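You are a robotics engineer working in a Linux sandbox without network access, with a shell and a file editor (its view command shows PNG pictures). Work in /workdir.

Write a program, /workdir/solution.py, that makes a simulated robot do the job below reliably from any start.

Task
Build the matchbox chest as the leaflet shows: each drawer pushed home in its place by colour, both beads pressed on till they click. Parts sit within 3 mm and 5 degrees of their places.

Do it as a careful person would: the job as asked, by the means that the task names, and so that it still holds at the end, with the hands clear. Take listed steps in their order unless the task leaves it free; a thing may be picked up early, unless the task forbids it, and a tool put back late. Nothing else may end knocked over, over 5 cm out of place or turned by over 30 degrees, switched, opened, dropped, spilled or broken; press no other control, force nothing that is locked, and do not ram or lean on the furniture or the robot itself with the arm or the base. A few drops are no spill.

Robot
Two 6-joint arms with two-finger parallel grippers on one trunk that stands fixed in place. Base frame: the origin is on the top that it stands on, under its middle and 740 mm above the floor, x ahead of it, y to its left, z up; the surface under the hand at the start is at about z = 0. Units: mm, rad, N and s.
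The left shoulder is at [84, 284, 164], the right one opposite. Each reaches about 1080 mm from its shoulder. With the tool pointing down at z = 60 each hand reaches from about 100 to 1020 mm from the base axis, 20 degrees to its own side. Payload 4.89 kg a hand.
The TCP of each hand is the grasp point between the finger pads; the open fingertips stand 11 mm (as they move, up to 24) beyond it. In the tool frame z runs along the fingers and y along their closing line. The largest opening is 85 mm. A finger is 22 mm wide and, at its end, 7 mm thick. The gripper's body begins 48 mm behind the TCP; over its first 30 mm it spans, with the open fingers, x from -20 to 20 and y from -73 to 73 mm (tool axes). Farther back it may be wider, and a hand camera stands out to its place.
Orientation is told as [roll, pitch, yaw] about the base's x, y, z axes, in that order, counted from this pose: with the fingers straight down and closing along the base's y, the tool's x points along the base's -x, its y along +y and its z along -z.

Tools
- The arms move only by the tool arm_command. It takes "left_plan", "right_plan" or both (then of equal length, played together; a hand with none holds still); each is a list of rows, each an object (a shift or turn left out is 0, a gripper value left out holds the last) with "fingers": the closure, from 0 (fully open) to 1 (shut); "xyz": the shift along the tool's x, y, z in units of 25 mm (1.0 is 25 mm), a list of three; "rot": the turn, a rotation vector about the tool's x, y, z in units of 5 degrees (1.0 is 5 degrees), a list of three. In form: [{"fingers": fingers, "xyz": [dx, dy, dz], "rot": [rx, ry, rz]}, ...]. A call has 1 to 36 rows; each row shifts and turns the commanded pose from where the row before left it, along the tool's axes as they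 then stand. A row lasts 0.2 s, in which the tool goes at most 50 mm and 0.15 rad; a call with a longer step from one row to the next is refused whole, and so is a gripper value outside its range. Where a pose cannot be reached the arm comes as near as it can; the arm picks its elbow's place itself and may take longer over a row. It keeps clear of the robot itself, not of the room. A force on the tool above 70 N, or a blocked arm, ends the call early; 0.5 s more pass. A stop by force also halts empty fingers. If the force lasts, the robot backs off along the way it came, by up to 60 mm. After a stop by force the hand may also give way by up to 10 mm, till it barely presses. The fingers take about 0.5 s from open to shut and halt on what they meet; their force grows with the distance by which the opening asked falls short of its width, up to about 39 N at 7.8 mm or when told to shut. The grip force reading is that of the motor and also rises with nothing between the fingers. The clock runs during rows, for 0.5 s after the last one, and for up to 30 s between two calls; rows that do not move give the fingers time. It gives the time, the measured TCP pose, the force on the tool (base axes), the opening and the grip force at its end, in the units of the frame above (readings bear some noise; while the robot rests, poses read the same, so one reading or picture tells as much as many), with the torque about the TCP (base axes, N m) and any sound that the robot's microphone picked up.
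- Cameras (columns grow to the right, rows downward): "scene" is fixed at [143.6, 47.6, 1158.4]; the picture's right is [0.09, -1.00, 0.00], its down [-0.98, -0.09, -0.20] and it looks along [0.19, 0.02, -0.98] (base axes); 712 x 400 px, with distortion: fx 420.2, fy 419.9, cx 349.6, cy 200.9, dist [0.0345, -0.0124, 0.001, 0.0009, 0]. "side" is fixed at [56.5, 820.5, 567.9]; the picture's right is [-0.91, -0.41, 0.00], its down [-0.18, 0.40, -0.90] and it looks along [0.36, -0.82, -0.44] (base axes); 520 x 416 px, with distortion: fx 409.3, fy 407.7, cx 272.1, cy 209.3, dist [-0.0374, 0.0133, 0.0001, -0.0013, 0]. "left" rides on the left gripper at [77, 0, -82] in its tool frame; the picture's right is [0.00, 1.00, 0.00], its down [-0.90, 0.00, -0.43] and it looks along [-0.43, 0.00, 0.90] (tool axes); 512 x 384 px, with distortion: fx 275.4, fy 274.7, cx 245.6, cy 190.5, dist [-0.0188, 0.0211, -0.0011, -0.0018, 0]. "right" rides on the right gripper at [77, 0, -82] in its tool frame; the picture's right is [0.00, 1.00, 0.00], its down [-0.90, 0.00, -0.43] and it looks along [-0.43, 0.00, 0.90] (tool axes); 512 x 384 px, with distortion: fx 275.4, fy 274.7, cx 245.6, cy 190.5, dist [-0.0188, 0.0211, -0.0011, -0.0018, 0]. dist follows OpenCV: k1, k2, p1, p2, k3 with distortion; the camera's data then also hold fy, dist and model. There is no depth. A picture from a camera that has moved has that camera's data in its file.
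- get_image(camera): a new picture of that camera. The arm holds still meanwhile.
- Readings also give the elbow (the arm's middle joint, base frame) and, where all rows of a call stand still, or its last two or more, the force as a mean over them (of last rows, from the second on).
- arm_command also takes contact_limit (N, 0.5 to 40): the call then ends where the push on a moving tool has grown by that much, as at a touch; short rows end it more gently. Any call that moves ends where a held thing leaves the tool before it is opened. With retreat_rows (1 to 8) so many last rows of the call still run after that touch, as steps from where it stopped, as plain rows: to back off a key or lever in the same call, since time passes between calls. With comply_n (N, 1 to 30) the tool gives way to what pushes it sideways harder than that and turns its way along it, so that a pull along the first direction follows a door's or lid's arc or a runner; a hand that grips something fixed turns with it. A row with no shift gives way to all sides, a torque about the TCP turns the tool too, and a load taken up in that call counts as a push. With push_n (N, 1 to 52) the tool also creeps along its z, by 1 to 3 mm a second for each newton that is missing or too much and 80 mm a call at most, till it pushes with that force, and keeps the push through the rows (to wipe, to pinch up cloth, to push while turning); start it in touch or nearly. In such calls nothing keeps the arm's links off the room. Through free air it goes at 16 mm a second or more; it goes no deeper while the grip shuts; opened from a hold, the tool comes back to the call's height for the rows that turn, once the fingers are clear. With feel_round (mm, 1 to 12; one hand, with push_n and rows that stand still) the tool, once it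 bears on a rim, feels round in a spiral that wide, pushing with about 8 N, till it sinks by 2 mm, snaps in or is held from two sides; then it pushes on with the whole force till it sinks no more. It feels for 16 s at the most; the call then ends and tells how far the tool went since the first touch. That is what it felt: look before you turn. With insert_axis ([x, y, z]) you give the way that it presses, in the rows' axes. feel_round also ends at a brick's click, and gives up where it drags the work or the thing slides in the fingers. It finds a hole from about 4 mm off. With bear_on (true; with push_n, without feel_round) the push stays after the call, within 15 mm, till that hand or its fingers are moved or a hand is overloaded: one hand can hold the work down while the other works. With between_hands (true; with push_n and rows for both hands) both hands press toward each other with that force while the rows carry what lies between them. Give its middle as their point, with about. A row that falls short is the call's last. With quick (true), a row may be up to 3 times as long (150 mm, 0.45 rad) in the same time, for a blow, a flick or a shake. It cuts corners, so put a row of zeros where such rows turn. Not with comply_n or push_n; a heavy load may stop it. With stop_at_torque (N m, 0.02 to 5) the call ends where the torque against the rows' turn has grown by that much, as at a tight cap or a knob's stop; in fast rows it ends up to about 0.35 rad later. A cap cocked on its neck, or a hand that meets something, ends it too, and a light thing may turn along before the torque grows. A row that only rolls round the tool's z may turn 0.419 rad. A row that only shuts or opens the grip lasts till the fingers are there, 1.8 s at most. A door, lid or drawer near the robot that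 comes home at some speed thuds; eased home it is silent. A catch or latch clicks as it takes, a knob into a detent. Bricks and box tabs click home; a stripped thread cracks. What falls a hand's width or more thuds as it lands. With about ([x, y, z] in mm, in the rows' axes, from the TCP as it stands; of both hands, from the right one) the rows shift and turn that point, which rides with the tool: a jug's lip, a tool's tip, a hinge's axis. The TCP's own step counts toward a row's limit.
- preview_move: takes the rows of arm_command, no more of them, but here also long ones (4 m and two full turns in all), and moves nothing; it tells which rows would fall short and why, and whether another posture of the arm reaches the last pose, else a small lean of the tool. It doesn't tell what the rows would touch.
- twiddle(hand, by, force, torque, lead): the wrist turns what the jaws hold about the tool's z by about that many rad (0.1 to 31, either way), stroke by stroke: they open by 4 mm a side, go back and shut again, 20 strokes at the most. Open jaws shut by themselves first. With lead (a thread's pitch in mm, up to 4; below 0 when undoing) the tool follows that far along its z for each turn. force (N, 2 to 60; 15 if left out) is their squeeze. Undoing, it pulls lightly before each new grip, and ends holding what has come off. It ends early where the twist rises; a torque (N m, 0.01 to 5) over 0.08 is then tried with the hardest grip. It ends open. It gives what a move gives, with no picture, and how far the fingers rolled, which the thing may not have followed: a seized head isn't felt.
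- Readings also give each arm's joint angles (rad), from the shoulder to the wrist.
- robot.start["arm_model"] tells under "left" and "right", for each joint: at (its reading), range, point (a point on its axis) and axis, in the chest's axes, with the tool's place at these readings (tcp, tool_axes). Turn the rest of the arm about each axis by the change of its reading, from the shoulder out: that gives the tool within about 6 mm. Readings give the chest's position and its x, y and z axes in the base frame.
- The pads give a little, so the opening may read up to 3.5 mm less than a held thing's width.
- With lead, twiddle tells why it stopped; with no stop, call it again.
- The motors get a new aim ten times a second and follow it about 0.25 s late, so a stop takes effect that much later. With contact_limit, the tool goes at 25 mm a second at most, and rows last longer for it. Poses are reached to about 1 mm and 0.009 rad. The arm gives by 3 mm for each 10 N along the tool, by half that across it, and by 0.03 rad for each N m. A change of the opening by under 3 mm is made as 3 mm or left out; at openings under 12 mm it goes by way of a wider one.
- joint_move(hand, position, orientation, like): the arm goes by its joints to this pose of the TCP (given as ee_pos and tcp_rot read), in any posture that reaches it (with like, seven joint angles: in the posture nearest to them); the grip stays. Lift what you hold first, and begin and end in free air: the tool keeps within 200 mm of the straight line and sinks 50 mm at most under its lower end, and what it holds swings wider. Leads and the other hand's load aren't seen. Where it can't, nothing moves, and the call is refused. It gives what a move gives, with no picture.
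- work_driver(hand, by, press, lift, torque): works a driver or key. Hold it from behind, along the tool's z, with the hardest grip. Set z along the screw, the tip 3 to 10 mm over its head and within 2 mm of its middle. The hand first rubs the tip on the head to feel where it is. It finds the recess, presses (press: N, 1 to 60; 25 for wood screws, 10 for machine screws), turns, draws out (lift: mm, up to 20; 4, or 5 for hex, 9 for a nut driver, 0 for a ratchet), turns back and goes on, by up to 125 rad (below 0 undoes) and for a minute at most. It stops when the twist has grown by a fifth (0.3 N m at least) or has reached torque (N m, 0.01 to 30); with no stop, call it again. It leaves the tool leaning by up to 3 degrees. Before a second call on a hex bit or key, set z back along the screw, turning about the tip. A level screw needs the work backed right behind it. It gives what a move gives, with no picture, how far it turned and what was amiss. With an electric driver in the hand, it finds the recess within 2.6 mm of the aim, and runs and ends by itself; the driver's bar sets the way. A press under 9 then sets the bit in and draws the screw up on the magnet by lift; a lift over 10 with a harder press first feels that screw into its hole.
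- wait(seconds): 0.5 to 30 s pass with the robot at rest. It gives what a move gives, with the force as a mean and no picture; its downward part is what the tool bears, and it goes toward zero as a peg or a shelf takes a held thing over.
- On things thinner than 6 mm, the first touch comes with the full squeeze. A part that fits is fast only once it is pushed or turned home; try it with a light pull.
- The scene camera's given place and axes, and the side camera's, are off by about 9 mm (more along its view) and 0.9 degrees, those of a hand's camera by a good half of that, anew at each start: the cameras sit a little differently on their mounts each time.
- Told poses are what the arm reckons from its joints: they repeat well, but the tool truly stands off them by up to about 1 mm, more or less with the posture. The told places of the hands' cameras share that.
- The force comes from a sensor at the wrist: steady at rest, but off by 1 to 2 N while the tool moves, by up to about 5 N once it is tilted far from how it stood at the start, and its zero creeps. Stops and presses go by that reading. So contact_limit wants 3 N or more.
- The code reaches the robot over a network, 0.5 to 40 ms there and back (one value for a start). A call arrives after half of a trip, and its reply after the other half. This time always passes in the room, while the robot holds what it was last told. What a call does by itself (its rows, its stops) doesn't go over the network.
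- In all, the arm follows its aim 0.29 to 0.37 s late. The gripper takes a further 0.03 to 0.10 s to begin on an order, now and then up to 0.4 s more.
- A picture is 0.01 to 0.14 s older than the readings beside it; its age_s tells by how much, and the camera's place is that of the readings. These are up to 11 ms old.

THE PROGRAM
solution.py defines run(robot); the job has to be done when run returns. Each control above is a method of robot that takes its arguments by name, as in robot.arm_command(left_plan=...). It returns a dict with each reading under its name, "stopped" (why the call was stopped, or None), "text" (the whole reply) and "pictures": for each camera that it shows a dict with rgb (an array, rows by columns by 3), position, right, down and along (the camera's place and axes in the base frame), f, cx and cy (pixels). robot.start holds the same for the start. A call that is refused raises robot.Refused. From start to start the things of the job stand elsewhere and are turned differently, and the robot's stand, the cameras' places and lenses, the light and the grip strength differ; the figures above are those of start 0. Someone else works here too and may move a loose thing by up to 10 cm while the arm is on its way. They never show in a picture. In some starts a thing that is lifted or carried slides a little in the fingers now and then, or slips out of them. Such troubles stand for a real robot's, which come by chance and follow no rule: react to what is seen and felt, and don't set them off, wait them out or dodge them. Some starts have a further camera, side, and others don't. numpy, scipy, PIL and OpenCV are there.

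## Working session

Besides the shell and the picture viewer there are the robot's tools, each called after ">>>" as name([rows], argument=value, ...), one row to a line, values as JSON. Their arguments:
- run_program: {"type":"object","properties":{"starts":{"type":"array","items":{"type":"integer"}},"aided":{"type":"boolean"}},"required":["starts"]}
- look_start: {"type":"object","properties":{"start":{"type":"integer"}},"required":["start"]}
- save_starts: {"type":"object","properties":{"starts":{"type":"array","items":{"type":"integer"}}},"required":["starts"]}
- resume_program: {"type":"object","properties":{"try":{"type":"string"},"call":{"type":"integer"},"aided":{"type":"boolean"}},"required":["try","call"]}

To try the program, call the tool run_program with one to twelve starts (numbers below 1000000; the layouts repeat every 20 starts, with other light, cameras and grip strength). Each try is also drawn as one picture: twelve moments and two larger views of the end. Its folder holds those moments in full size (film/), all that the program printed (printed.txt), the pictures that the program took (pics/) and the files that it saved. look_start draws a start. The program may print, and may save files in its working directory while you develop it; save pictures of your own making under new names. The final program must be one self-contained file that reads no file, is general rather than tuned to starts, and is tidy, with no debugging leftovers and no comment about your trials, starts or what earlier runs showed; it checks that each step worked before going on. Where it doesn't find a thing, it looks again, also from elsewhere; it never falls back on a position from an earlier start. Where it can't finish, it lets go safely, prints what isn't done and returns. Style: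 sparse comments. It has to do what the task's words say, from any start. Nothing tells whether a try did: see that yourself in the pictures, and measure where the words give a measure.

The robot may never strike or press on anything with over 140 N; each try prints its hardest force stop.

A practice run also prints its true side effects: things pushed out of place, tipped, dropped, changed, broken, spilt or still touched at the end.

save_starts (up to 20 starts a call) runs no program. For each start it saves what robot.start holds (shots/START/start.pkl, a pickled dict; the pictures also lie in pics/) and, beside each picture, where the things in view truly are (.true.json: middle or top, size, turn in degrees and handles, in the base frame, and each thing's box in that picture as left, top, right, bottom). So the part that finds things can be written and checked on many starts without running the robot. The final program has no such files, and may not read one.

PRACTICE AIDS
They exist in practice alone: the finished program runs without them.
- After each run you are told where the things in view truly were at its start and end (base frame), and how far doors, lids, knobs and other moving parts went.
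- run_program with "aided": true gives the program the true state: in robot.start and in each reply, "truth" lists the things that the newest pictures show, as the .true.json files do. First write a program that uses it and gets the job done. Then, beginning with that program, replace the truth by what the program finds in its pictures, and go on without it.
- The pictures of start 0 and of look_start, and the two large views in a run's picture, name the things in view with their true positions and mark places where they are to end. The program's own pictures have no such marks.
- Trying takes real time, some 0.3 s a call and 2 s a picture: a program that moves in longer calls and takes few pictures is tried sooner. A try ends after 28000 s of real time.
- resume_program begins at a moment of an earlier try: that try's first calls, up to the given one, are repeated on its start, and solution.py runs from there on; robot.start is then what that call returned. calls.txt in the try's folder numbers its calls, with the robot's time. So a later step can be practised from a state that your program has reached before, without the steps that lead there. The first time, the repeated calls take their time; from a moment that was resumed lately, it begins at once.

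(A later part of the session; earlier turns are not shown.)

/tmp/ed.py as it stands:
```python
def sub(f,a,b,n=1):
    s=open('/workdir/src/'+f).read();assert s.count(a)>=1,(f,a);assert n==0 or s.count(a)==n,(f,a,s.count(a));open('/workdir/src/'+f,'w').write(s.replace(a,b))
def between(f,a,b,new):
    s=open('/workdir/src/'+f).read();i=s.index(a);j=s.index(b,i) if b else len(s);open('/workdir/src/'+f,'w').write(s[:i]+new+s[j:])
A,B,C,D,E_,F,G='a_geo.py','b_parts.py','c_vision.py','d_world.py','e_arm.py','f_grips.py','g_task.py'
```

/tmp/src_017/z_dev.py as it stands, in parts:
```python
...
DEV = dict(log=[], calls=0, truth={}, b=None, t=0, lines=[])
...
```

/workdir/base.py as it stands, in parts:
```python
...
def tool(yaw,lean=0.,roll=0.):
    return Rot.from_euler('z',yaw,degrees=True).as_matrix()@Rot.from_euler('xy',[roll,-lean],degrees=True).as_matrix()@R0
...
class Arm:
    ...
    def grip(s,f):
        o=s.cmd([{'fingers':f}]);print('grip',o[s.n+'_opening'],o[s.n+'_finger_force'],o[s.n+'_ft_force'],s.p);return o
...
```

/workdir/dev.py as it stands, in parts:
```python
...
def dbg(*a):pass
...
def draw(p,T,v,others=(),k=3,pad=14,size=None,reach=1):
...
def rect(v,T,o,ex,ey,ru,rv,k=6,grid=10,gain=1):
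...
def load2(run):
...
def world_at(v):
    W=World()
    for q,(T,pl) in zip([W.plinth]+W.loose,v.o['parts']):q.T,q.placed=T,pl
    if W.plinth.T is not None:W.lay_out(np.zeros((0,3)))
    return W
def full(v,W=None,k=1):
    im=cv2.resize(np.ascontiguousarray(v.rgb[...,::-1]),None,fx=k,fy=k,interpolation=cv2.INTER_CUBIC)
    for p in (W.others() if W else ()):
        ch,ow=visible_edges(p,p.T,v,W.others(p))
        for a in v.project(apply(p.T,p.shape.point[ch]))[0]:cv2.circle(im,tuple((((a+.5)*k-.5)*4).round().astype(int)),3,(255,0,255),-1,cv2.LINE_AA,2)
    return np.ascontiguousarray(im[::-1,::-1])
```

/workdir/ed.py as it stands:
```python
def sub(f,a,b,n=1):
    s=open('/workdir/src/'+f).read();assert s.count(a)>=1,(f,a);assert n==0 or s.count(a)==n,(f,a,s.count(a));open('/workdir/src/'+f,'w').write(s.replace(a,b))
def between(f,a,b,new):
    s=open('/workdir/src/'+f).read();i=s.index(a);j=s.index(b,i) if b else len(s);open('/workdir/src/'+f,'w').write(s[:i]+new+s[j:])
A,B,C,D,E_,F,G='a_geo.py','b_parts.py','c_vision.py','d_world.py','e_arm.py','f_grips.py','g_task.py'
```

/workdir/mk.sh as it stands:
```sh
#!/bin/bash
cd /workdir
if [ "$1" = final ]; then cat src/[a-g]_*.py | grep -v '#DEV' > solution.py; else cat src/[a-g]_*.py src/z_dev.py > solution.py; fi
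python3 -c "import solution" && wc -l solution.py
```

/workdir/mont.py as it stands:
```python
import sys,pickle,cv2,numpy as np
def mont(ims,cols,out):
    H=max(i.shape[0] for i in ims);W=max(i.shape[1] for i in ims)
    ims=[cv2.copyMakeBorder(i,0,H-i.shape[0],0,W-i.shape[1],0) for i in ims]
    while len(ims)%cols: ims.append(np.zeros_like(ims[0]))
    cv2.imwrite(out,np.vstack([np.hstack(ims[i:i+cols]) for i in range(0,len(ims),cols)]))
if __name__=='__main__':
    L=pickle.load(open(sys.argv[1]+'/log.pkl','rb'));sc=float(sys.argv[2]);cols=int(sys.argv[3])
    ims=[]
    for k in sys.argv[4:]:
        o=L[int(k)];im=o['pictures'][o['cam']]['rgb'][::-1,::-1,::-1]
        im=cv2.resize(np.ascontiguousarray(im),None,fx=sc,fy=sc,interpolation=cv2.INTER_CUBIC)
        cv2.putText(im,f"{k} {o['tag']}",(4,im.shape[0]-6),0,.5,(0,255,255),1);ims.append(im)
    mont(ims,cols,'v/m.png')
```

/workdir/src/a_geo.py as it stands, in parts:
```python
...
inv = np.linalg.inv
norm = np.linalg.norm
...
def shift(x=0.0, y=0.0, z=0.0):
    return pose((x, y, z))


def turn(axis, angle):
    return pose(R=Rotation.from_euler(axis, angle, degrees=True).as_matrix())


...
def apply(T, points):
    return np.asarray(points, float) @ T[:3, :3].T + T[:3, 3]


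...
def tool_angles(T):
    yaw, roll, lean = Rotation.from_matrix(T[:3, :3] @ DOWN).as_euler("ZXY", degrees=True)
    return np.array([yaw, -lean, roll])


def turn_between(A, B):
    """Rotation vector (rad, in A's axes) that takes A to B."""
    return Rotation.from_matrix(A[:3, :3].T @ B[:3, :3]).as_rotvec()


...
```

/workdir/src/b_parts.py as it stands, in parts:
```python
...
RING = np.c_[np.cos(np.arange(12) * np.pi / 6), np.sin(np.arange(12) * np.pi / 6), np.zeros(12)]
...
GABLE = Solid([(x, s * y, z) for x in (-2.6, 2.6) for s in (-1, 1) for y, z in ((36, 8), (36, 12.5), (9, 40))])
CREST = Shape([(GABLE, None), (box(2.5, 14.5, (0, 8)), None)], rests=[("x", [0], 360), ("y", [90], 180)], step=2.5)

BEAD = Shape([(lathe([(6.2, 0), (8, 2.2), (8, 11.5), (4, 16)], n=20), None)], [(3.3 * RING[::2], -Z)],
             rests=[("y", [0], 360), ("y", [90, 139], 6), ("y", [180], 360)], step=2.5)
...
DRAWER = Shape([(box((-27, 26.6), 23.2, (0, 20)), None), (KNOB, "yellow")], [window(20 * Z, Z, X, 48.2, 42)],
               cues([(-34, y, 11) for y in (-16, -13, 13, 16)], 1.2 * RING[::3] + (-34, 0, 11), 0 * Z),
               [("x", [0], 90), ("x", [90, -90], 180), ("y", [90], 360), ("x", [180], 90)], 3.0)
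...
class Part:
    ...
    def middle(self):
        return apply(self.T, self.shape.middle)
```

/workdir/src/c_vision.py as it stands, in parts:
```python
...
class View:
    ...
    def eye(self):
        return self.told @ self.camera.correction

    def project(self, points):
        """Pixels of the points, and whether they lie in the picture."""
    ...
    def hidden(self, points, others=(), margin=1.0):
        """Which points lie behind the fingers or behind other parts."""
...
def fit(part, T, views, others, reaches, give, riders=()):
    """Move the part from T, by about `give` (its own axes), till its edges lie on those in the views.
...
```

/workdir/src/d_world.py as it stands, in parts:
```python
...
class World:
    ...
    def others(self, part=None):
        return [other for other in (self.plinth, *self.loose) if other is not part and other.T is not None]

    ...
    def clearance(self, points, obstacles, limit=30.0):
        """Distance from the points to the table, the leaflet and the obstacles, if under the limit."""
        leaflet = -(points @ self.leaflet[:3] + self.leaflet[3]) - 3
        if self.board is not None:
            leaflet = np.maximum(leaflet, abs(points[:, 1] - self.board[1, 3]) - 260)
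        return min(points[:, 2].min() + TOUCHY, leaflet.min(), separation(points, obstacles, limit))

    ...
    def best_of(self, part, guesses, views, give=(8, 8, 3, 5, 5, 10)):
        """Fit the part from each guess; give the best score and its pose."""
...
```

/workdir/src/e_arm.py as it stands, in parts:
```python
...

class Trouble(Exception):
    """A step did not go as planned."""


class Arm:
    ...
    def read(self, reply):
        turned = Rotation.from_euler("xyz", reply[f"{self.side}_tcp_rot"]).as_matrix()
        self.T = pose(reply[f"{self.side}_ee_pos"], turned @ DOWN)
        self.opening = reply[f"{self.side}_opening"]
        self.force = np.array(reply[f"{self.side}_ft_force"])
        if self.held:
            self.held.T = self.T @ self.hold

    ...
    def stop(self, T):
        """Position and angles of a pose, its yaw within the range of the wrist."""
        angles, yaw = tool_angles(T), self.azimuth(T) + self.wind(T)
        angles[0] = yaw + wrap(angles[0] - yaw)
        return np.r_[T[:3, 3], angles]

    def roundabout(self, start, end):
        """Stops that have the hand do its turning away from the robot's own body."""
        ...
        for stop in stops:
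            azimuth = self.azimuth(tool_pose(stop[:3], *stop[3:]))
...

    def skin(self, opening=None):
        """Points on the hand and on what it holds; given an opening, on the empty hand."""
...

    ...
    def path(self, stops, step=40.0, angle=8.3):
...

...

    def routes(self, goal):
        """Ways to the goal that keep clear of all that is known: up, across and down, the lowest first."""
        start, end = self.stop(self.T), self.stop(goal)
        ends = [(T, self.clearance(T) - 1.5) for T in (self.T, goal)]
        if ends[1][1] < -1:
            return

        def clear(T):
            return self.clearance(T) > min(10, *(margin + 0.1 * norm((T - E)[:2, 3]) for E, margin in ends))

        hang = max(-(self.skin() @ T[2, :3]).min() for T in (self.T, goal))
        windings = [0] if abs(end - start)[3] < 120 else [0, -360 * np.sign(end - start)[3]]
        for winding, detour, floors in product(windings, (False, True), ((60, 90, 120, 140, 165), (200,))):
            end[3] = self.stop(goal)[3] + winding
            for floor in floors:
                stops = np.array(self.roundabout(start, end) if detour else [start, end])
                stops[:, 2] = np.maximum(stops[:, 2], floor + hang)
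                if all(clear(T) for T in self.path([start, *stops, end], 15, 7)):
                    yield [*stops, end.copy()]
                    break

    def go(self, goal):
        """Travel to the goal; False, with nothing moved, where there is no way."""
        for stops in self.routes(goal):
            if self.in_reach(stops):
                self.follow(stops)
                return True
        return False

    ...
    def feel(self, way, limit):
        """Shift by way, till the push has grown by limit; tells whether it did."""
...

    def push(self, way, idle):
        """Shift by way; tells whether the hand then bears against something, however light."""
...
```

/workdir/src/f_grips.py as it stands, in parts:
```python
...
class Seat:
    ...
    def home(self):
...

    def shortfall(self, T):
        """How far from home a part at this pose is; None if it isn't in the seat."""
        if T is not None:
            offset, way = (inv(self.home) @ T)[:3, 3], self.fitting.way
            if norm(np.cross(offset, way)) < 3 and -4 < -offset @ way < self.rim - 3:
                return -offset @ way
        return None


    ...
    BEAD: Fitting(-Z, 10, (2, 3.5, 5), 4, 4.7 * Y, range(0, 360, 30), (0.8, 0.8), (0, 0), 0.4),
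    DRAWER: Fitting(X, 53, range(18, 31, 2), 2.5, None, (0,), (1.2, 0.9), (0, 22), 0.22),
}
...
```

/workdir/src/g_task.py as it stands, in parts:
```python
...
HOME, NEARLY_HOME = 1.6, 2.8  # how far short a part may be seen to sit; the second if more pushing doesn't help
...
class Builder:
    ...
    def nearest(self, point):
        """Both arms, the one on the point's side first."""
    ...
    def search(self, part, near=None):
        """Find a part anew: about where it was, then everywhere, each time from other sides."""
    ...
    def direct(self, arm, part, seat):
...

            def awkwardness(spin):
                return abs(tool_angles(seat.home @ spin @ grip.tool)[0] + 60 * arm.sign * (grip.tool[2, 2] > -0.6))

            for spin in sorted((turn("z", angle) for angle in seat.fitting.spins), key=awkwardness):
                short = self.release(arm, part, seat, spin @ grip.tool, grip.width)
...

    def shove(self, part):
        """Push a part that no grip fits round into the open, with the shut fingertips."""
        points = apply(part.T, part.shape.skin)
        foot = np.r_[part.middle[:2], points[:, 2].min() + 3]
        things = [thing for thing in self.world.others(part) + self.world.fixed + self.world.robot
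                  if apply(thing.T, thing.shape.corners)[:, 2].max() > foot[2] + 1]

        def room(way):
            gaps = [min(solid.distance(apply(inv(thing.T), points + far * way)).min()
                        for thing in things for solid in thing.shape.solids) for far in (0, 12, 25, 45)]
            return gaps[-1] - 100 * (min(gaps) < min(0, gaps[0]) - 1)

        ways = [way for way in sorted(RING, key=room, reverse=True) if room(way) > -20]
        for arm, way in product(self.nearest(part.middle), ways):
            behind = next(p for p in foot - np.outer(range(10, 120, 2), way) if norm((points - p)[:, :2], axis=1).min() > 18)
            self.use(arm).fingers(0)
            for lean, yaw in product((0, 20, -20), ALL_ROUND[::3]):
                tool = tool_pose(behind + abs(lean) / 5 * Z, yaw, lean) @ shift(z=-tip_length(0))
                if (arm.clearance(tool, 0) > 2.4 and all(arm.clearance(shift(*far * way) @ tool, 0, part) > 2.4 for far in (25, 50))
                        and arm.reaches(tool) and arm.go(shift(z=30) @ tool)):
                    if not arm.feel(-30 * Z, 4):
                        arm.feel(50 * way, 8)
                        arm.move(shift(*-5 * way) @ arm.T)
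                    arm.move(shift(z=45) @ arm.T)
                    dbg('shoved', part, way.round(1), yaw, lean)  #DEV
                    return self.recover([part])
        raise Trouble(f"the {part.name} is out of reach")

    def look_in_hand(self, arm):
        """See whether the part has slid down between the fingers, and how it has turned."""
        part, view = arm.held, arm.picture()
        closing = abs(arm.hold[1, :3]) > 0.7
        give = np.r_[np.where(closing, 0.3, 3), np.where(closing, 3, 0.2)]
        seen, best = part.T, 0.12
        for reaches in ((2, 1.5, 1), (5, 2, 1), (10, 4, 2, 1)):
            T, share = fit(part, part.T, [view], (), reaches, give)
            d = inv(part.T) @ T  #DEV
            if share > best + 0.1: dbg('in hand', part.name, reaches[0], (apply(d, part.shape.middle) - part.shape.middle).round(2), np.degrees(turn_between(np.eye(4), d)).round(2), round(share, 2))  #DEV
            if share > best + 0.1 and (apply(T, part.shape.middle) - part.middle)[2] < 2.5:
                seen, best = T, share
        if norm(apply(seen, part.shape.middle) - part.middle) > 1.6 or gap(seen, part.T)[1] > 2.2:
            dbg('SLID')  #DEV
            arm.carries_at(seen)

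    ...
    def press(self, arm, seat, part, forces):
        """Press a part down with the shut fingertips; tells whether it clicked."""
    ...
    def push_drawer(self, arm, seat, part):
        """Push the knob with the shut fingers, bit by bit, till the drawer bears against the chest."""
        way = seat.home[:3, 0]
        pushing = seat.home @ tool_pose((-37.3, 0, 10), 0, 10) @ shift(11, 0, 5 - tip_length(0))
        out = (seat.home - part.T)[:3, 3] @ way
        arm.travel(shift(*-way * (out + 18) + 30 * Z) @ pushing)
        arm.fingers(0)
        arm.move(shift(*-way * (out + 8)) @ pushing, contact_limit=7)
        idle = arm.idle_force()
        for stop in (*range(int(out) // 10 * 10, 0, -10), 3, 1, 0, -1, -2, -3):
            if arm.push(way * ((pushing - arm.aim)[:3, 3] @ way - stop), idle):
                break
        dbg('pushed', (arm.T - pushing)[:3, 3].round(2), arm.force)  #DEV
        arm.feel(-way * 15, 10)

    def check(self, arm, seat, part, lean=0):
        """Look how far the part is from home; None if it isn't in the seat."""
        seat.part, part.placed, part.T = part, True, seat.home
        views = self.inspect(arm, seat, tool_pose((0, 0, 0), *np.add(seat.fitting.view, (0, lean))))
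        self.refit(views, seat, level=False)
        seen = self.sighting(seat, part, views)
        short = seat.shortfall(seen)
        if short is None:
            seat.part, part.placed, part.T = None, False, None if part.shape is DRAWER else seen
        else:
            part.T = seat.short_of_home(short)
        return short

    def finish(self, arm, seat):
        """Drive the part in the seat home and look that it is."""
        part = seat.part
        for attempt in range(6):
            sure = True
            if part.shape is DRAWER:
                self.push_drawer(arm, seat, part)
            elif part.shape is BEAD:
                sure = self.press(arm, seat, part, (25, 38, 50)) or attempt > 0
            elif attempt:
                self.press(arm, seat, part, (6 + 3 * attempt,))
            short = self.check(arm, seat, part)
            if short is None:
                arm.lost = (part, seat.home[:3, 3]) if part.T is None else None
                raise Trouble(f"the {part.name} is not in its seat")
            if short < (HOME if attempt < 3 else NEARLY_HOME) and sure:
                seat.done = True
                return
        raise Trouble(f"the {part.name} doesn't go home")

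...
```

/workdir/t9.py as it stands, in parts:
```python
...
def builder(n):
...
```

```bash
cd /workdir && python3 - <<'EOF'
from dev import *
V,c=load2('021_start7')
def face(i,k,which):
    W=world_at(V[k]);v=V[i]
    p=min((s for s in W.storeys if s.T is not None),key=lambda s:norm(s.middle[:2]-which))
    top=rect(v,p.T,(0,0,27),Y,X,(-70,70),(-32,32),k=4.5,grid=1000)
    s=np.sign(apply(inv(p.T),v.eye[:3,3])[0])
    fr=rect(v,p.T,(29*s,0,27),Y,-Z,(-70,70),(-3,30),k=4.5,grid=1000,gain=1.5)
    return np.vstack([top,fr])
a=[face(32,34,(386,114)),face(33,34,(386,114))];b=[face(62,64,(499,-61)),face(63,64,(499,-61))]
cv2.imwrite('v/a.png',np.vstack([np.hstack(a),np.hstack(b)]))
EOF
```

```text
(no output)
```

View /workdir/v/a.png

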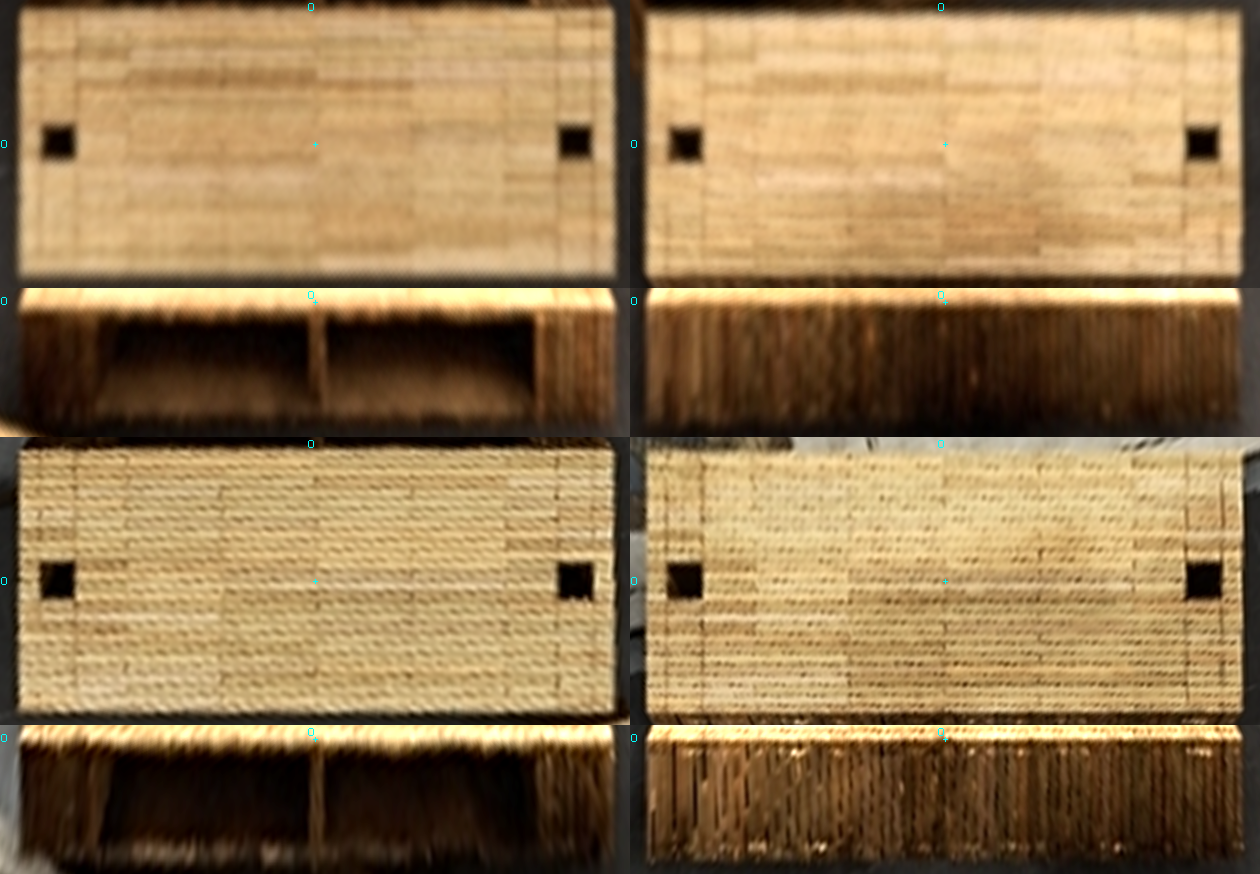

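```bash
cd /workdir && for f in runs/01[2-8]*/dbg.txt runs/02*/dbg.txt; do awk -v r=$(basename $(dirname $f)) '/\] DROP/{sub(/.*DROP /,""); d=$0} /found again/&&d{sub(/.*again [a-z ]*/,""); print r, d, "->", $0; d=""}' $f; done | cut -c1-140; echo; for f in runs/018*/dbg.txt runs/021*/dbg.txt; do awk '/FORCED DROP/{sub(/.*DROP /,""); d=$0} /found again/&&d{sub(/.*again [a-z ]*/,""); print d, "->", $0; d=""}' $f; done | grep -v bead | sort | awk '{gsub(/\.[0-9]*/,""); gsub(/ +/," "); print}' | sed 's/ y-\?[0-9]*//g' | paste - - | cut -c1-150
```

```text
016_start4 storey [375.8  75.3  61.4] y-90 t0 49.2 stopped in row 3 (left hand): the held thing left the tool; the commanded pose is now the
017_start1 crest [404.6  94.8 160.1] y-90 t0 0.0 -> None
017_start12 top [342.3 261.5  51.3] y-47 t0 48.0 -> [341.9 262.   16.7] y-47 t0
018_start7 top [415.2  32.1 141. ] y-33 t0 50.4 -> [421.2  54.9  16.4] y-19 t0
020_start13 blue drawer [ 305.  -261.1  150.3] y159 t0 37.1 -> [ 307.5 -269.5   21.8] y140 t0
020_start14 green drawer [ 309.3 -279.5  150. ] y136 t0 37.1 -> [ 311.5 -296.4   21.9] y120 t1
020_start14 green drawer [ 311.7 -264.9  150.3] y151 t0 35.5 -> [ 316.7 -275.6   21.8] y139 t1
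021_start17 storey [304.  -28.4  60.8] y-98 t0 49.1 -> [304.8 -28.   24.8] y83 t0
021_start17 top [408.4  12.1 141.3] y-105 t0 50.8 -> [445.   63.5  22.2] y-106 t5
021_start7 top [390.3 -70.8 147.3] y-90 t0 49.1 -> [451.  -72.6  22.4] y-88 t13

blue drawer [ 299 -184 70] t0 2 5 -> [ 287 -226 22 ] t1	blue drawer [ 302 -104 69] t0 5 8 -> [ 296 -133 21] t0
blue drawer [ 325 -227 150] t0 2 5 -> [ 327 -257 22 ] t0	blue drawer [276 -54 150] t0 11 14 -> [274 -77 26] t11
blue drawer [311 -94 63] t0 9 12 -> [300 -90 21] t1	blue drawer [311 -94 121] t0 6 9 -> [360 -94 62] t0
blue drawer [312 -93 36] t0 9 12 -> [309 -98 21] t0	crest [280 281 160] t1 0 3 -> [280 281 33 ] t1
crest [283 274 160] t0 0 3 -> [284 274 32] t0	crest [295 193 160] t1 2 5 -> [285 226 32] t0
crest [307 211 160 ] t0 4 7 -> [290 258 41] t1	crest [317 78 160] t0 17 20 -> [319 77 19] t79
crest [361 4 160 ] t0 14 17 -> [355 18 14] t89	crest [378 -37 160] t0 19 22 -> [363 4 31] t1
crest [391 -23 159] t0 19 22 -> None	green drawer [ 307 -197 70 ] t0 2 5 -> [ 303 -273 22] t0
green drawer [ 309 -204 70] t0 2 5 -> [ 306 -289 22 ] t0	green drawer [ 311 -216 70] t0 2 5 -> [ 312 -320 21] t0
green drawer [ 319 -104 149] t0 17 20 -> [ 115 -169 8] t1	green drawer [ 347 -107 150] t0 7 10 -> [ 399 -203 21] t1
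green drawer [ 350 -143 150] t0 4 7 -> [ 387 -232 21] t1	green drawer [ 403 -299 150] t0 2 5 -> [ 436 -357 21] t0
green drawer [ 439 -312 150] t0 0 3 -> [ 436 -311 20] t0	green drawer [310 -95 90] t0 12 15 -> [ 291 -173 35] t90
green drawer [315 -61 149] t0 4 7 -> [324 32 21] t0	red drawer [ 264 -197 150] t0 12 15 -> [ 261 -252 22] t1
red drawer [ 293 -342 150 ] t0 4 7 -> [ 291 -385 21] t0	red drawer [ 332 -150 149] t0 21 24 -> [ 284 -150 21] t0
red drawer [ 368 -287 149] t0 4 7 -> [ 389 -387 21] t0	red drawer [ 391 -253 149] t0 16 19 -> [ 374 -252 22] t0
red drawer [309 -37 121] t0 26 29 -> [241 -71 22] t180	red drawer [311 -95 90] t0 27 30 -> [ 305 -112 21] t1
red drawer [312 -44 63 ] t0 15 18 -> [299 -42 21] t0	storey [ 340 -119 156] t0 5 8 -> [340 7 32] t5
storey [202 117 115] t5 0 3 -> [182 142 21] t6	storey [333 57 155] t0 3 6 -> [326 171 26] t0
storey [338 -21 156] t0 15 18 -> [254 3 26 ] t1	storey [339 -14 149] t0 15 18 -> [318 26 25] t0
storey [342 -62 145] t2 5 8 -> [280 32 24] t0	storey [367 72 153] t0 3 6 -> [360 126 26 ] t0
storey [369 67 154] t0 3 6 -> [360 120 25] t0	storey [384 -13 155] t0 15 18 -> [397 67 24] t0
storey [386 65 153] t0 6 9 -> [384 95 25] t0	storey [389 -70 155] t0 23 26 -> [499 -61 25] t0
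storey [389 -69 156] t0 12 15 -> [474 -83 25] t0	storey [390 -69 156] t0 6 9 -> [305 -27 24] t0
storey [432 27 144] t0 2 5 -> [467 121 25] t0	storey [463 10 141] t0 1 4 -> [501 75 25] t1
top [343 215 141] t4 10 13 -> [345 267 16] t0	top [387 21 138] t0 5 8 -> [385 117 16] t0
top [389 -70 146] t0 16 19 -> [388 -65 129] t1	top [389 -71 146] t0 18 21 -> [389 -71 125] t0
top [430 113 141] t5 7 10 -> [457 224 15] t1	
```

```bash
cd /workdir && awk '/===== 6 /,/===== 7 /' runs/020_start11/dbg.txt | grep -a "reach\|plan\|exam" | cut -c1-170; sed -n '/\[169 /,/\[193 /p;/\[238 /,/\[336 /p' runs/021_start12/dbg.txt | grep -av "best\|support" | cut -c1-118 | sed 's/ [0-9]*s p/ p/' | head -48
```

```text
[404 523s p91] examined crest [284.2 224.9  32.8] y-90 t0 0.6 2
[406 523s p91] plan left cost 0.0 19.2 [-90.  -0.   0.] [90. -0.  0.]
[169 p46] down [-0.02 -0.6  -0.18] [ 0.2 -0.2  0.7]
[176 p47] TROUBLE the left arm was stopped in row 1 (left hand): the force on the tool changed by as much as was 
[182 p48] in hand storey 10 [ 0.    1.15 -3.8 ] [-5.09 -0.01  0.05] 0.23
[182 p48] SLID
[238 p60] down [ 0.22 -0.16 -0.76] [ 0.4 -0.1  0.6]
[244 p61] in hand storey 2 [ 0.09 -0.61 -0.74] [-0.02  0.    0.01] 0.83
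[246 p61] settle 0 [-0.1 -0.4  1.2] 0.51
[247 p61] insert storey (0, 0) left 104.2 short 0 [-4.000e-02 -6.000e-01  1.042e+02] [ 0.3 -0.5  1.4]
[250 p61] settle 0 [ 0.2  0.4 -0.5] 0.32
[251 p61] insert storey (1, 0) left 104.3 short 0 [  1.67   0.5  104.3 ] [ 0.2 -0.3  1.1]
[260 p61] settle 3 [-0.4  0.   0.5] 0.57
[261 p61] insert storey (-1, 0) left 104.3 short 0 [ -1.43  -0.4  104.3 ] [-0.2  0.3  1.1]
[264 p61] settle 0 [-0.1  0.2  0.1] 0.39
[265 p61] insert storey (0, 1) left 104.2 short 0 [9.000e-02 1.540e+00 1.042e+02] [0.  0.3 1.6]
[268 p61] settle 0 [ 0.1 -0.4 -0. ] 0.29
[269 p61] insert storey (0, -1) left 104.2 short 0 [  0.29  -1.66 104.2 ] [ 0.1 -0.3  1. ]
[271 p62] in hand storey 2 [ 0.09 -0.43 -0.18] [ 3.22  0.01 -0.1 ] 0.83
[271 p62] SLID
[275 p62] settle 1 [-0.1 -0.5  0.2] 0.13
[276 p62] insert storey (0, 0) left 103.95 short 0 [ -0.29  -0.97 103.95] [-0.3  0.6  1.3]
[279 p62] settle 0 [ 0.   0.2 -0.1] 0.13
[280 p62] insert storey (1, 1) left 103.95 short 0 [  1.61   1.19 103.95] [-0.2 -0.4  1.8]
[283 p62] settle 0 [-0.4  0.3  0.7] 0.13
[284 p62] insert storey (-1, -1) left 104.05 short 0 [ -1.69  -0.91 104.05] [-0.1 -0.4  1.2]
[287 p62] settle 0 [ 0.  -0.2 -0.1] 0.13
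[288 p62] insert storey (1, -1) left 103.95 short 0 [  1.31  -1.61 103.95] [-0.3 -0.8  1.4]
[291 p62] settle 0 [ 0.5 -0.2  0.3] 0.34
[292 p62] insert storey (-1, 1) left 103.96 short 0 [ -0.6    0.85 103.96] [-0.6  0.   1.4]
[294 p63] in hand storey 2 [ 0.11 -0.23 -0.26] [ 3.5   0.01 -0.01] 0.82
[294 p63] SLID
[298 p63] settle 1 [ 0.3 -0.1  0.8] 0.5
[299 p63] insert storey (0, 0) left 103.49 short 0 [  0.33  -0.24 103.49] [-0.2 -0.5  1.8]
[302 p63] settle 0 [-0.2  0.  -0.6] 0.54
[303 p63] insert storey (2, 0) left 103.71 short 0 [  2.29  -0.4  103.71] [ 0.1 -0.4  1.6]
[308 p63] settle 1 [ 0.5 -0.2  0.6] 0.18
[309 p63] insert storey (-2, 0) left 103.6 short 0 [ -2.08  -0.55 103.6 ] [-0.3 -0.5  1.7]
[312 p63] settle 0 [-0.5  0.3 -0.1] 0.06
[313 p63] insert storey (0, 2) left 103.8 short 0 [ -0.38   2.85 103.8 ] [-0.7 -0.3  1.7]
[316 p63] settle 0 [-0.1  0.4 -0.5] 0.06
[317 p63] insert storey (0, -2) left 103.4 short 0 [ 2.000e-02 -2.250e+00  1.034e+02] [-0.6 -0.3  1.8]
[318 p63] TROUBLE the storey doesn't go in
```

```bash
cd /workdir && python3 - <<'EOF'
from dev import *
V,c=load2('021_start12')
ims=[full(V[i],world_at(V[i])) for i in (43,46,47,57,60,61)]
cv2.imwrite('v/a.png',np.vstack([np.hstack(ims[:3]),np.hstack(ims[3:])]))
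EOF
```

```text
(no output)
```

View /workdir/v/a.png

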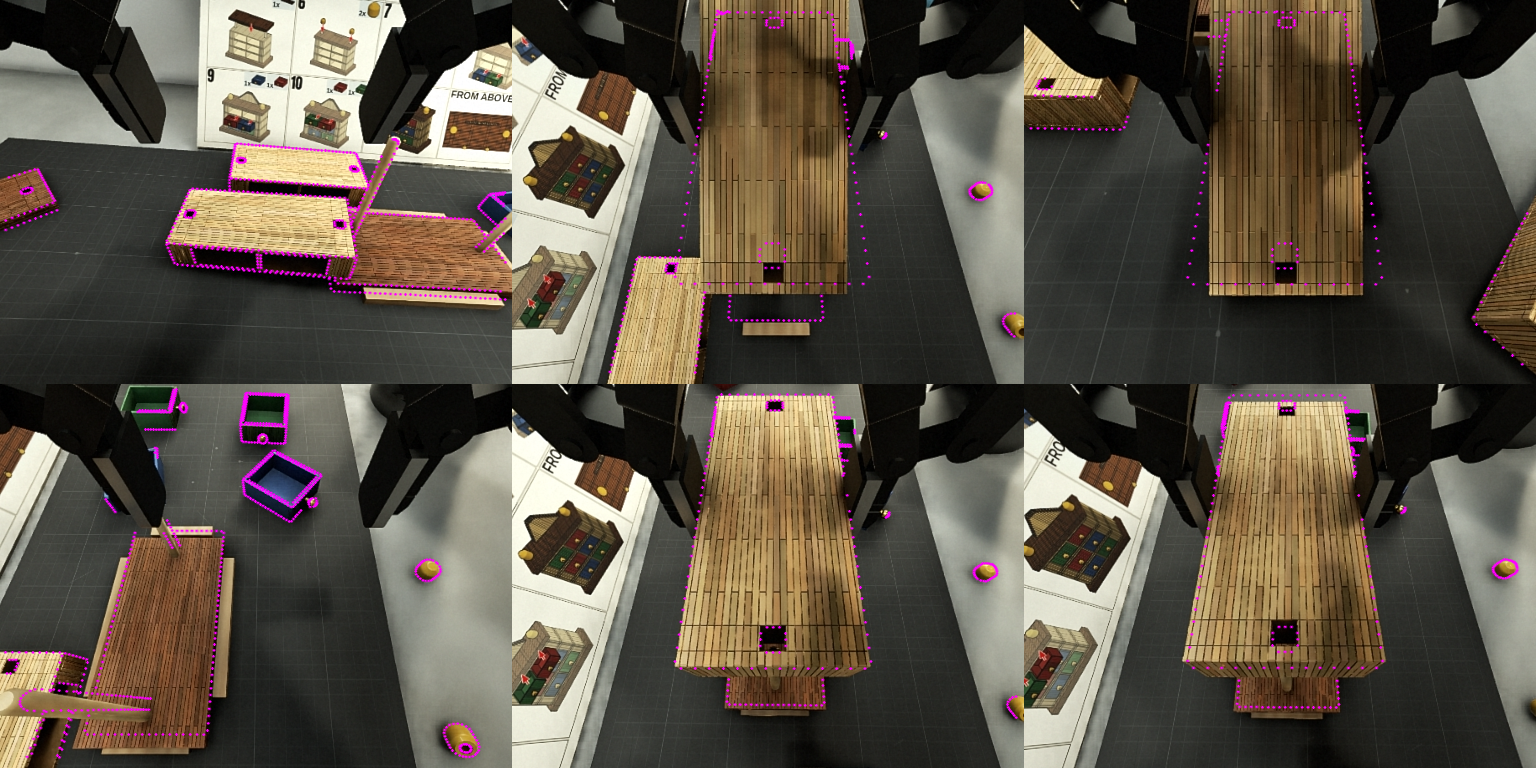

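```bash
cd /workdir && awk '/===== 6 /,/===== 7 /' runs/021_start17/dbg.txt | grep -a -A14 "FORCED" | cut -c1-110 | head -12; awk '/===== 10 /,/===== 11 /' runs/021_start8/dbg.txt | grep -av "best\|reach \|settle\|support\|chest \[\|push \[" | cut -c1-100 | sed 's/ [0-9]*s p/ p/' | head -30; python3 - <<'EOF'
from dev import *
import re
V,c=load2('021_start17')
t=open('runs/021_start17/dbg.txt').read();n=int(re.search(r'p(\d+)\] FORCED DROP crest',t)[1])
spot=np.array([[473,105,32.]])
vs=[i for i in range(n,n+24) if V[i].project(spot)[1][0] and not V[i].hidden(spot)[0]];print(n,vs)
W=world_at(V[n+4]);p=W.crest;T=shift(473,105,12)@turn('z',-49)
ims=[draw(p,T,V[i],(),size=250,pad=20) for i in vs[:6]]
cv2.imwrite('v/a.png',np.hstack([cv2.copyMakeBorder(i,0,252-i.shape[0],0,255-i.shape[1],0) for i in ims]))
print(W.best_of(p,[T],[V[i] for i in vs[:4]]))
EOF
```

```text
[857 1183s p190] FORCED DROP crest [391.3 -23.  159.7] y65 t0 19 22
[857 1183s p190] TROUBLE the crest was dropped
[868 1194s p193] chest [389.95 -70.27  11.74] -0.29 0.47
[868 1194s p193] support [ 0.01 -0.01  0.  ] -0.28 0.71
[868 1194s p193] verify crest 0 [-0.21 -0.26  0.52] 0.4 0.07
[883 1219s p197] best crest [(0.23)]
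[883 1219s p197] best crest [(0.17)]
[883 1219s p197] best crest [(0.28)]
[883 1219s p197] best crest [(0.2)]
[883 1219s p197] best crest [(0.34), (0.27)]
[883 1219s p197] best crest [(0.23), (0.19)]
[883 1219s p197] best crest [(0.16), (0.08)]
[866 p169] ===== 10 blue drawer of storey 2
[872 p171] examined blue drawer [ 403.3 -228.5   21.5] y-94 t0 0.78 2
[874 p171] plan right cost 0.0 60.4 [-4. 20. -0.] [ 0. 20.  0.]
[877 p172] hover blue drawer [ 0.28  0.05 -0.09] [0.3  0.19] 0.74
[880 p172] down [0.23 0.03 0.48] [ 0.2 -0.8  1. ]
[885 p172] FORCED DROP blue drawer [311.9 -94.1 121.5] y-90 t0 6 9
[885 p172] TROUBLE the blue drawer was dropped
[896 p175] verify blue drawer 0 [0. 0. 0.] 0.0 0.0
[896 p175] verify blue drawer 28 [-23.8    0.11  -0.07] 0.0 0.23
[896 p175] found again blue drawer [360.5 -94.1  62.7] y-90 t0
[917 p175] pushed [ 3.3   0.49 -0.03] [-0.3 -0.6  0.7]
[928 p178] verify blue drawer 0 [-2.4 -0.  -0. ] 0.0 0.18
[928 p178] verify blue drawer 7 [-11.18   0.     0.  ] 0.0 0.22
[947 p178] pushed [2.65 0.21 0.2 ] [-0.3  0.2  0.2]
[958 p181] verify blue drawer 0 [-2.33  0.    0.  ] 0.0 0.17
[958 p181] verify blue drawer 14 [-16.24   0.11   0.02] 0.0 0.23
[977 p181] pushed [ 3.04 -0.21  0.38] [-0.6  0.   0.5]
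[988 p184] verify blue drawer 0 [-2.37 -0.    0.  ] 0.0 0.17
[988 p184] verify blue drawer 7 [-1.119e+01 -3.000e-02  1.000e-02] 0.0 0.23
[1007 p184] pushed [ 3.19 -0.09 -0.41] [ 0.  -0.4  0.6]
[1018 p187] verify blue drawer 0 [-2.41 -0.   -0.  ] 0.0 0.18
[1018 p187] verify blue drawer 7 [-1.101e+01  4.000e-02 -1.000e-02] 0.0 0.24
[1037 p187] pushed [3.33 0.3  0.16] [-0.2 -0.7  0.7]
[1048 p190] verify blue drawer 0 [-2.27 -0.   -0.  ] 0.0 0.17
[1048 p190] verify blue drawer 7 [-1.103e+01  0.000e+00  1.000e-02] 0.0 0.22
[1067 p190] pushed [ 3.14 -0.14 -0.18] [-0.1 -0.6  0.9]
[1078 p193] verify blue drawer 0 [-2.32 -0.01  0.  ] 0.0 0.17
[1078 p193] verify blue drawer 14 [-16.34   0.15   0.04] 0.0 0.24
[1078 p193] TROUBLE the blue drawer doesn't go home
[1097 p193] pushed [2.75 0.11 0.13] [-0.4 -0.7  0.7]
190 [190, 191, 192, 193, 194, 195, 196, 197, 198, 201, 202, 203, 204, 207, 208, 213]
(np.float64(0.36535938936001755), array([[ 6.78518228e-01,  7.34583519e-01, -2.58610950e-04,
         4.72259312e+02],
       [-7.34277404e-01,  6.78225229e-01, -2.91072707e-02,
         1.04823322e+02],
       [-2.12063249e-02,  1.99397059e-02,  9.99576260e-01,
         1.36943096e+01],
       [ 0.00000000e+00,  0.00000000e+00,  0.00000000e+00,
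         1.00000000e+00]]))
```

View /workdir/v/a.png

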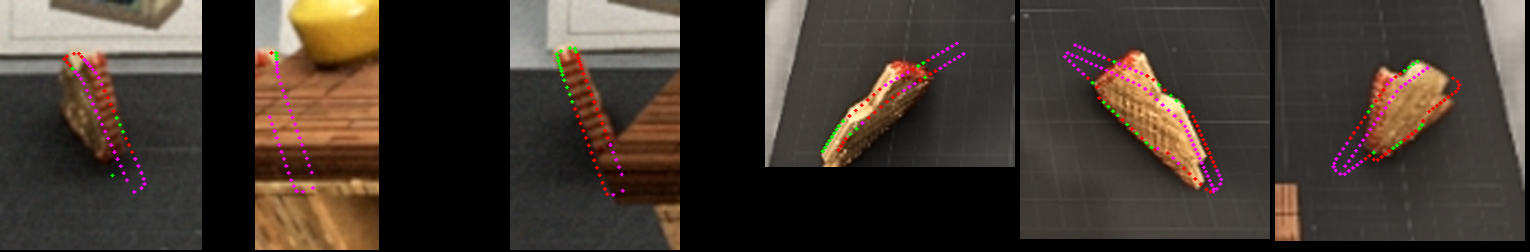

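```bash
cd /workdir && python3 - <<'EOF'
import glob,re,collections,numpy as np
best=collections.defaultdict(float)
for f in glob.glob('runs/01[678]*/dbg.txt')+glob.glob('runs/02*/dbg.txt'):
    k=0
    for l in open(f):
        m=re.match(r'\[(\d+) .*?\] verify (\w+) drawer (\d+) .* ([\d.]+)$',l)
        if m:
            k+=m[3]=='0';best[f,k]=max(best[f,k],float(m[4]))
v=sorted((s,f[5:16]) for (f,k),s in best.items() if 0.1<s<0.42)
print(len(best),' '.join(f'{s}:{f[1:3]}_{f[9:]}' for s,f in v))
EOF
```

```text
312 0.16:21_8/ 0.17:21_8/ 0.17:21_8/ 0.22:21_8/ 0.22:21_8/ 0.22:21_8/ 0.22:21_8/ 0.23:21_8/ 0.23:21_8/ 0.23:21_8/ 0.23:21_8/ 0.23:21_8/ 0.23:21_8/ 0.23:21_8/ 0.23:21_8/ 0.24:21_8/ 0.24:21_8/ 0.24:21_8/ 0.24:21_8/ 0.25:21_8/ 0.25:21_8/ 0.27:21_8/ 0.35:16_4/ 0.35:20_13 0.36:17_9/ 0.36:20_14 0.36:21_7/ 0.37:20_21 0.38:17_4/ 0.38:21_8/ 0.39:17_9/ 0.39:18_5/ 0.39:20_18 0.39:21_15 0.4:18_10 0.4:20_18 0.4:20_19 0.41:16_2/ 0.41:18_10
```

```bash
cd /workdir && python3 - <<'EOF'
from ed import *
sub(F,'(0, 22), 0.22)','(0, 22), 0.31)')
sub(B,'''rests=[("x", [0], 360), ("y", [90], 180)], step=2.5)''','''
              rests=[("x", [0], 360), ("y", [90], 180), ("x", [134.5, -134.5, 180], 360)], step=2.5)''')
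sub(B,'None)], \n','None)],\n')
sub(G,'''            def awkwardness(spin):
                return abs(tool_angles(seat.home @ spin @ grip.tool)[0] + 60 * arm.sign * (grip.tool[2, 2] > -0.6))
''','''            def awkwardness(spin):
                yaw = tool_angles(seat.home @ spin @ grip.tool)[0]
                return abs(yaw + 60 * arm.sign * (grip.tool[2, 2] > -0.6)) - 10 * spin[0, 0]
''')
# routes
between(E_,'    def routes(self, goal):','    def go(self, goal):','''    def courses(self, start, end, hang):
        """Courses from stop to stop, each at rising heights; what is held stays low for as long as it can."""
        def over(floor, *stops):
            return [(x, y, max(z, floor + hang), *angles) for x, y, z, *angles in stops]

        if self.held:
            yield [over(FLOORS[0], start, end)]
            for back in (15, 110):
                near = (end[0] - back, end[1] + np.clip(start[1] - end[1], -160, 160), 0, *end[3:])
                yield [over(FLOORS[0], start, near) + over(floor, near, end) for floor in FLOORS]
        for stops in ((start, end), self.roundabout(start, end)):
            yield [over(floor, *stops) for floor in FLOORS]
            yield [over(200, *stops)]

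    def routes(self, goal):
        """Ways to the goal that keep clear of all that is known."""
        start, end = self.stop(self.T), self.stop(goal)
        ends = [(T, self.clearance(T) - 1.5) for T in (self.T, goal)]
        if ends[1][1] < -1:
            return

        @lru_cache(None)
        def clear(*leg):
            return all(self.clearance(T) > min(10, *(margin + 0.1 * norm((T - E)[:2, 3]) for E, margin in ends))
                       for T in self.path(np.array(leg), 15, 7))

        hang = max(-(self.skin() @ T[2, :3]).min() for T in (self.T, goal))
        for winding in [0] if abs(end - start)[3] < 120 else [0, -360 * np.sign(end - start)[3]]:
            wound = end + (0, 0, 0, winding, 0, 0)
            for course in self.courses(start, wound, hang):
                ways = ([tuple(start), *stops, tuple(wound)] for stops in course)
                yield from islice((np.array(way[1:]) for way in ways if all(map(clear, way, way[1:]))), 1)

''')
sub(E_,'''class Trouble(Exception):''','''FLOORS = (60, 90, 120, 140, 165)  # heights at which a hand may travel


class Trouble(Exception):''')
# in hand
between(G,'''        seen, best = part.T, 0.12
''','''        if norm(apply(seen''','''        seen, best = part.T, 0.12
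        for swivel, reach in ((0, 2), (0, 5), (0, 10), (12, 10), (-12, 10), (24, 10), (-24, 10)):
            guess = arm.T @ shift(z=10) @ turn("y", swivel) @ shift(z=-10) @ arm.hold
            T, share = fit(part, guess, [view], (), np.geomspace(reach, 1, 4), give)
            d = inv(part.T) @ T  #DEV
            if share > best + 0.1: dbg('in hand', part.name, swivel, reach, (apply(d, part.shape.middle) - part.shape.middle).round(2), np.degrees(turn_between(np.eye(4), d)).round(2), round(share, 2))  #DEV
            if share > best + 0.1 and (apply(T, part.shape.middle) - part.middle)[2] < 2.5:
                seen, best = T, share
''')
# shove / topple
between(G,'    def shove(self, part):','''        def room(way):''','''    def shove(self, part):
        """With the shut fingertips, lay flat a part that stands on edge, or push one into the open."""
        points = apply(part.T, part.shape.skin)
        low, high = points[:, 2].min(), points[:, 2].max()
        things = [thing for thing in self.world.others(part) + self.world.fixed + self.world.robot
                  if apply(thing.T, thing.shape.corners)[:, 2].max() > low + 4]

''')
sub(G,'''        ways = [way for way in sorted(RING, key=room, reverse=True) if room(way) > -20]
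        for arm, way in product(self.nearest(part.middle), ways):
            behind = next(p for p in foot - np.outer(range(10, 120, 2), way) if norm((points - p)[:, :2], axis=1).min() > 18)
''','''        face = part.T[:3, 0 if part.shape is CREST else 2]
        if part.shape is not BEAD and abs(face[2]) < 0.3 and part.T[2, 2] < 0.9:
            ways, height = np.outer((-1, 1), face * (1, 1, 0)), high - 10
        else:
            ways, height = sorted(RING, key=room, reverse=True), low + 3
        for arm, way in product(self.nearest(part.middle), [way for way in ways if room(way) > -20]):
            line = (*part.middle[:2], height) - np.outer(range(10, 120, 2), way)
            behind = next(point for point in line if norm((points - point)[:, :2], axis=1).min() > 18)
''')
# drawer feel
sub(G,'''        """Push the knob with the shut fingers, bit by bit, till the drawer bears against the chest."""''',
'''        """Push the knob with the shut fingers, bit by bit; tells whether the drawer came to bear."""''')
between(G,'''        for stop in (*range(int(out)''','''    def check(self''','''        stops = (*range(int(out) // 10 * 10, 0, -10), 3, 1, 0, -1, -2, -3)
        bears = any(arm.push(way * ((pushing - arm.aim)[:3, 3] @ way - stop), idle) for stop in stops)
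        dbg('pushed', (arm.T - pushing)[:3, 3].round(2), arm.force, bears)  #DEV
        arm.feel(-way * 15, 10)
        return bears

''')
sub(G,'''            seat.part, part.placed, part.T = None, False, None if part.shape is DRAWER else seen
''','''            seat.vacate(None if part.shape is DRAWER else seen)
''')
sub(F,'''    def shortfall(self, T):''','''    def vacate(self, T=None):
        self.part.placed, self.part.T, self.part = False, T, None

    def shortfall(self, T):''')
between(G,'''            sure = True
''','''        raise Trouble(f"the {part.name} doesn't go home")''','''            felt = True
            if part.shape is DRAWER:
                felt = self.push_drawer(arm, seat, part)
            elif part.shape is BEAD:
                felt = self.press(arm, seat, part, (25, 38, 50))
            elif attempt:
                self.press(arm, seat, part, (6 + 3 * attempt,))
            short = self.check(arm, seat, part)
            if part.shape is DRAWER and seat.part and short > NEARLY_HOME and not felt:
                seat.vacate()
            if not seat.part:
                arm.lost = (part, seat.home[:3, 3]) if part.T is None else None
                raise Trouble(f"the {part.name} is not in its seat")
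            if short < (HOME if attempt < 3 else NEARLY_HOME) and (felt or attempt):
                seat.done = True
                return
''')
EOF
./mk.sh && cat > t25.py <<'EOF'
from dev import *
import dev,re
from t9 import builder
out=[]
dev.dbg=lambda *a:out.append(a)
for run in sorted(glob.glob('runs/02[01]*'))[int(sys.argv[1])::2]:
    V,c=load2(os.path.abspath(run));B=builder(0);res=[];t0=time.time()
    for i,v in enumerate(V):
        if v.o['held'] is None:continue
        W=world_at(v);p=W.loose[v.o['held']];a=B.right;a.T=v.tool;a.held=p;a.hold=inv(a.T)@p.T;a.picture=lambda:v
        out.clear();B.look_in_hand(a);o=[x for x in out if x[0]=='in hand']
        if ('SLID',) in out or not o or o[-1][-1]<.45:res.append(f"p{i} {'SLID '*(('SLID',) in out)}"+(' '.join(str(x) for x in o[-1][1:]) if o else 'none'))
    print(run[-11:],round(time.time()-t0),*res,sep='\n   ',flush=True)
EOF
export OMP_NUM_THREADS=1; python3 t25.py 0 > /tmp/a0.txt 2>&1 & python3 t25.py 1 > /tmp/a1.txt 2>&1; wait; cat /tmp/a0.txt /tmp/a1.txt | grep -v "^   [0-9]*$"
```

```text
1772 solution.py
020_start11
020_start14
   p49 SLID storey 0 2 [ 0.36 -1.48 -7.5 ] [0.24 0.03 0.06] 0.82
   p56 SLID storey 0 2 [ 0.36 -1.98 -0.65] [ 0.05  0.01 -0.21] 0.77
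   p217 SLID red drawer 0 2 [ 1.32  0.24 -1.1 ] [ 0.01  2.1  -0.02] 0.62
020_start18
020_start21
021_start12
   p46 SLID storey -24 10 [-0.12  0.6   0.45] [-2.602e+01 -1.000e-02 -4.000e-02] 0.79
   p47 SLID storey -24 10 [0.02 1.13 3.88] [-2.482e+01  2.000e-02  1.300e-01] 0.86
   p61 SLID storey 0 2 [ 0.09 -0.43 -0.18] [ 3.23  0.01 -0.1 ] 0.83
   p62 SLID storey 0 2 [ 0.11 -0.23 -0.26] [ 3.5   0.01 -0.01] 0.82
021_start17
   p110 SLID storey 0 2 [-0.15  0.07 -3.56] [ 2.06  0.02 -0.11] 0.75
/021_start7
   p242 SLID green drawer 0 2 [ 1.29  0.24 -1.84] [-0.01  3.35 -0.02] 0.65
020_start13
   p36 SLID storey 0 2 [-0.18 -0.54 -7.62] [-0.18  0.01 -0.06] 0.87
   p175 SLID red drawer 0 2 [ 0.62  0.11 -1.38] [ 0.02  2.8  -0.03] 0.6
020_start16
020_start19
   p119 SLID red drawer 12 10 [ 0.63 -0.   -4.61] [-0.01  9.88  0.01] 0.71
020_start26
021_start15
   p171 SLID green drawer 0 2 [ 1.55  0.25 -0.42] [ 0.02 -0.17 -0.06] 0.63
/021_start3
   p66 SLID storey 0 2 [ 0.22 -0.21 -2.  ] [-0.17  0.05  0.02] 0.84
   p232 SLID red drawer 0 2 [ 0.54  0.4  -1.05] [-0.01  3.69 -0.01] 0.7
   p277 SLID green drawer 0 2 [-0.65 -0.03  2.16] [-0.79 -0.01  0.01] 0.72
   p342 SLID red drawer 0 2 [-0.5   0.17 -1.73] [-0.01  4.99 -0.01] 0.71
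/021_start8
   p141 SLID green drawer 0 2 [ 0.29  0.16 -0.2 ] [ 0.01  2.87 -0.02] 0.57
   p250 SLID blue drawer 0 2 [0.85 0.08 1.75] [-0.    2.37 -0.05] 0.82
```

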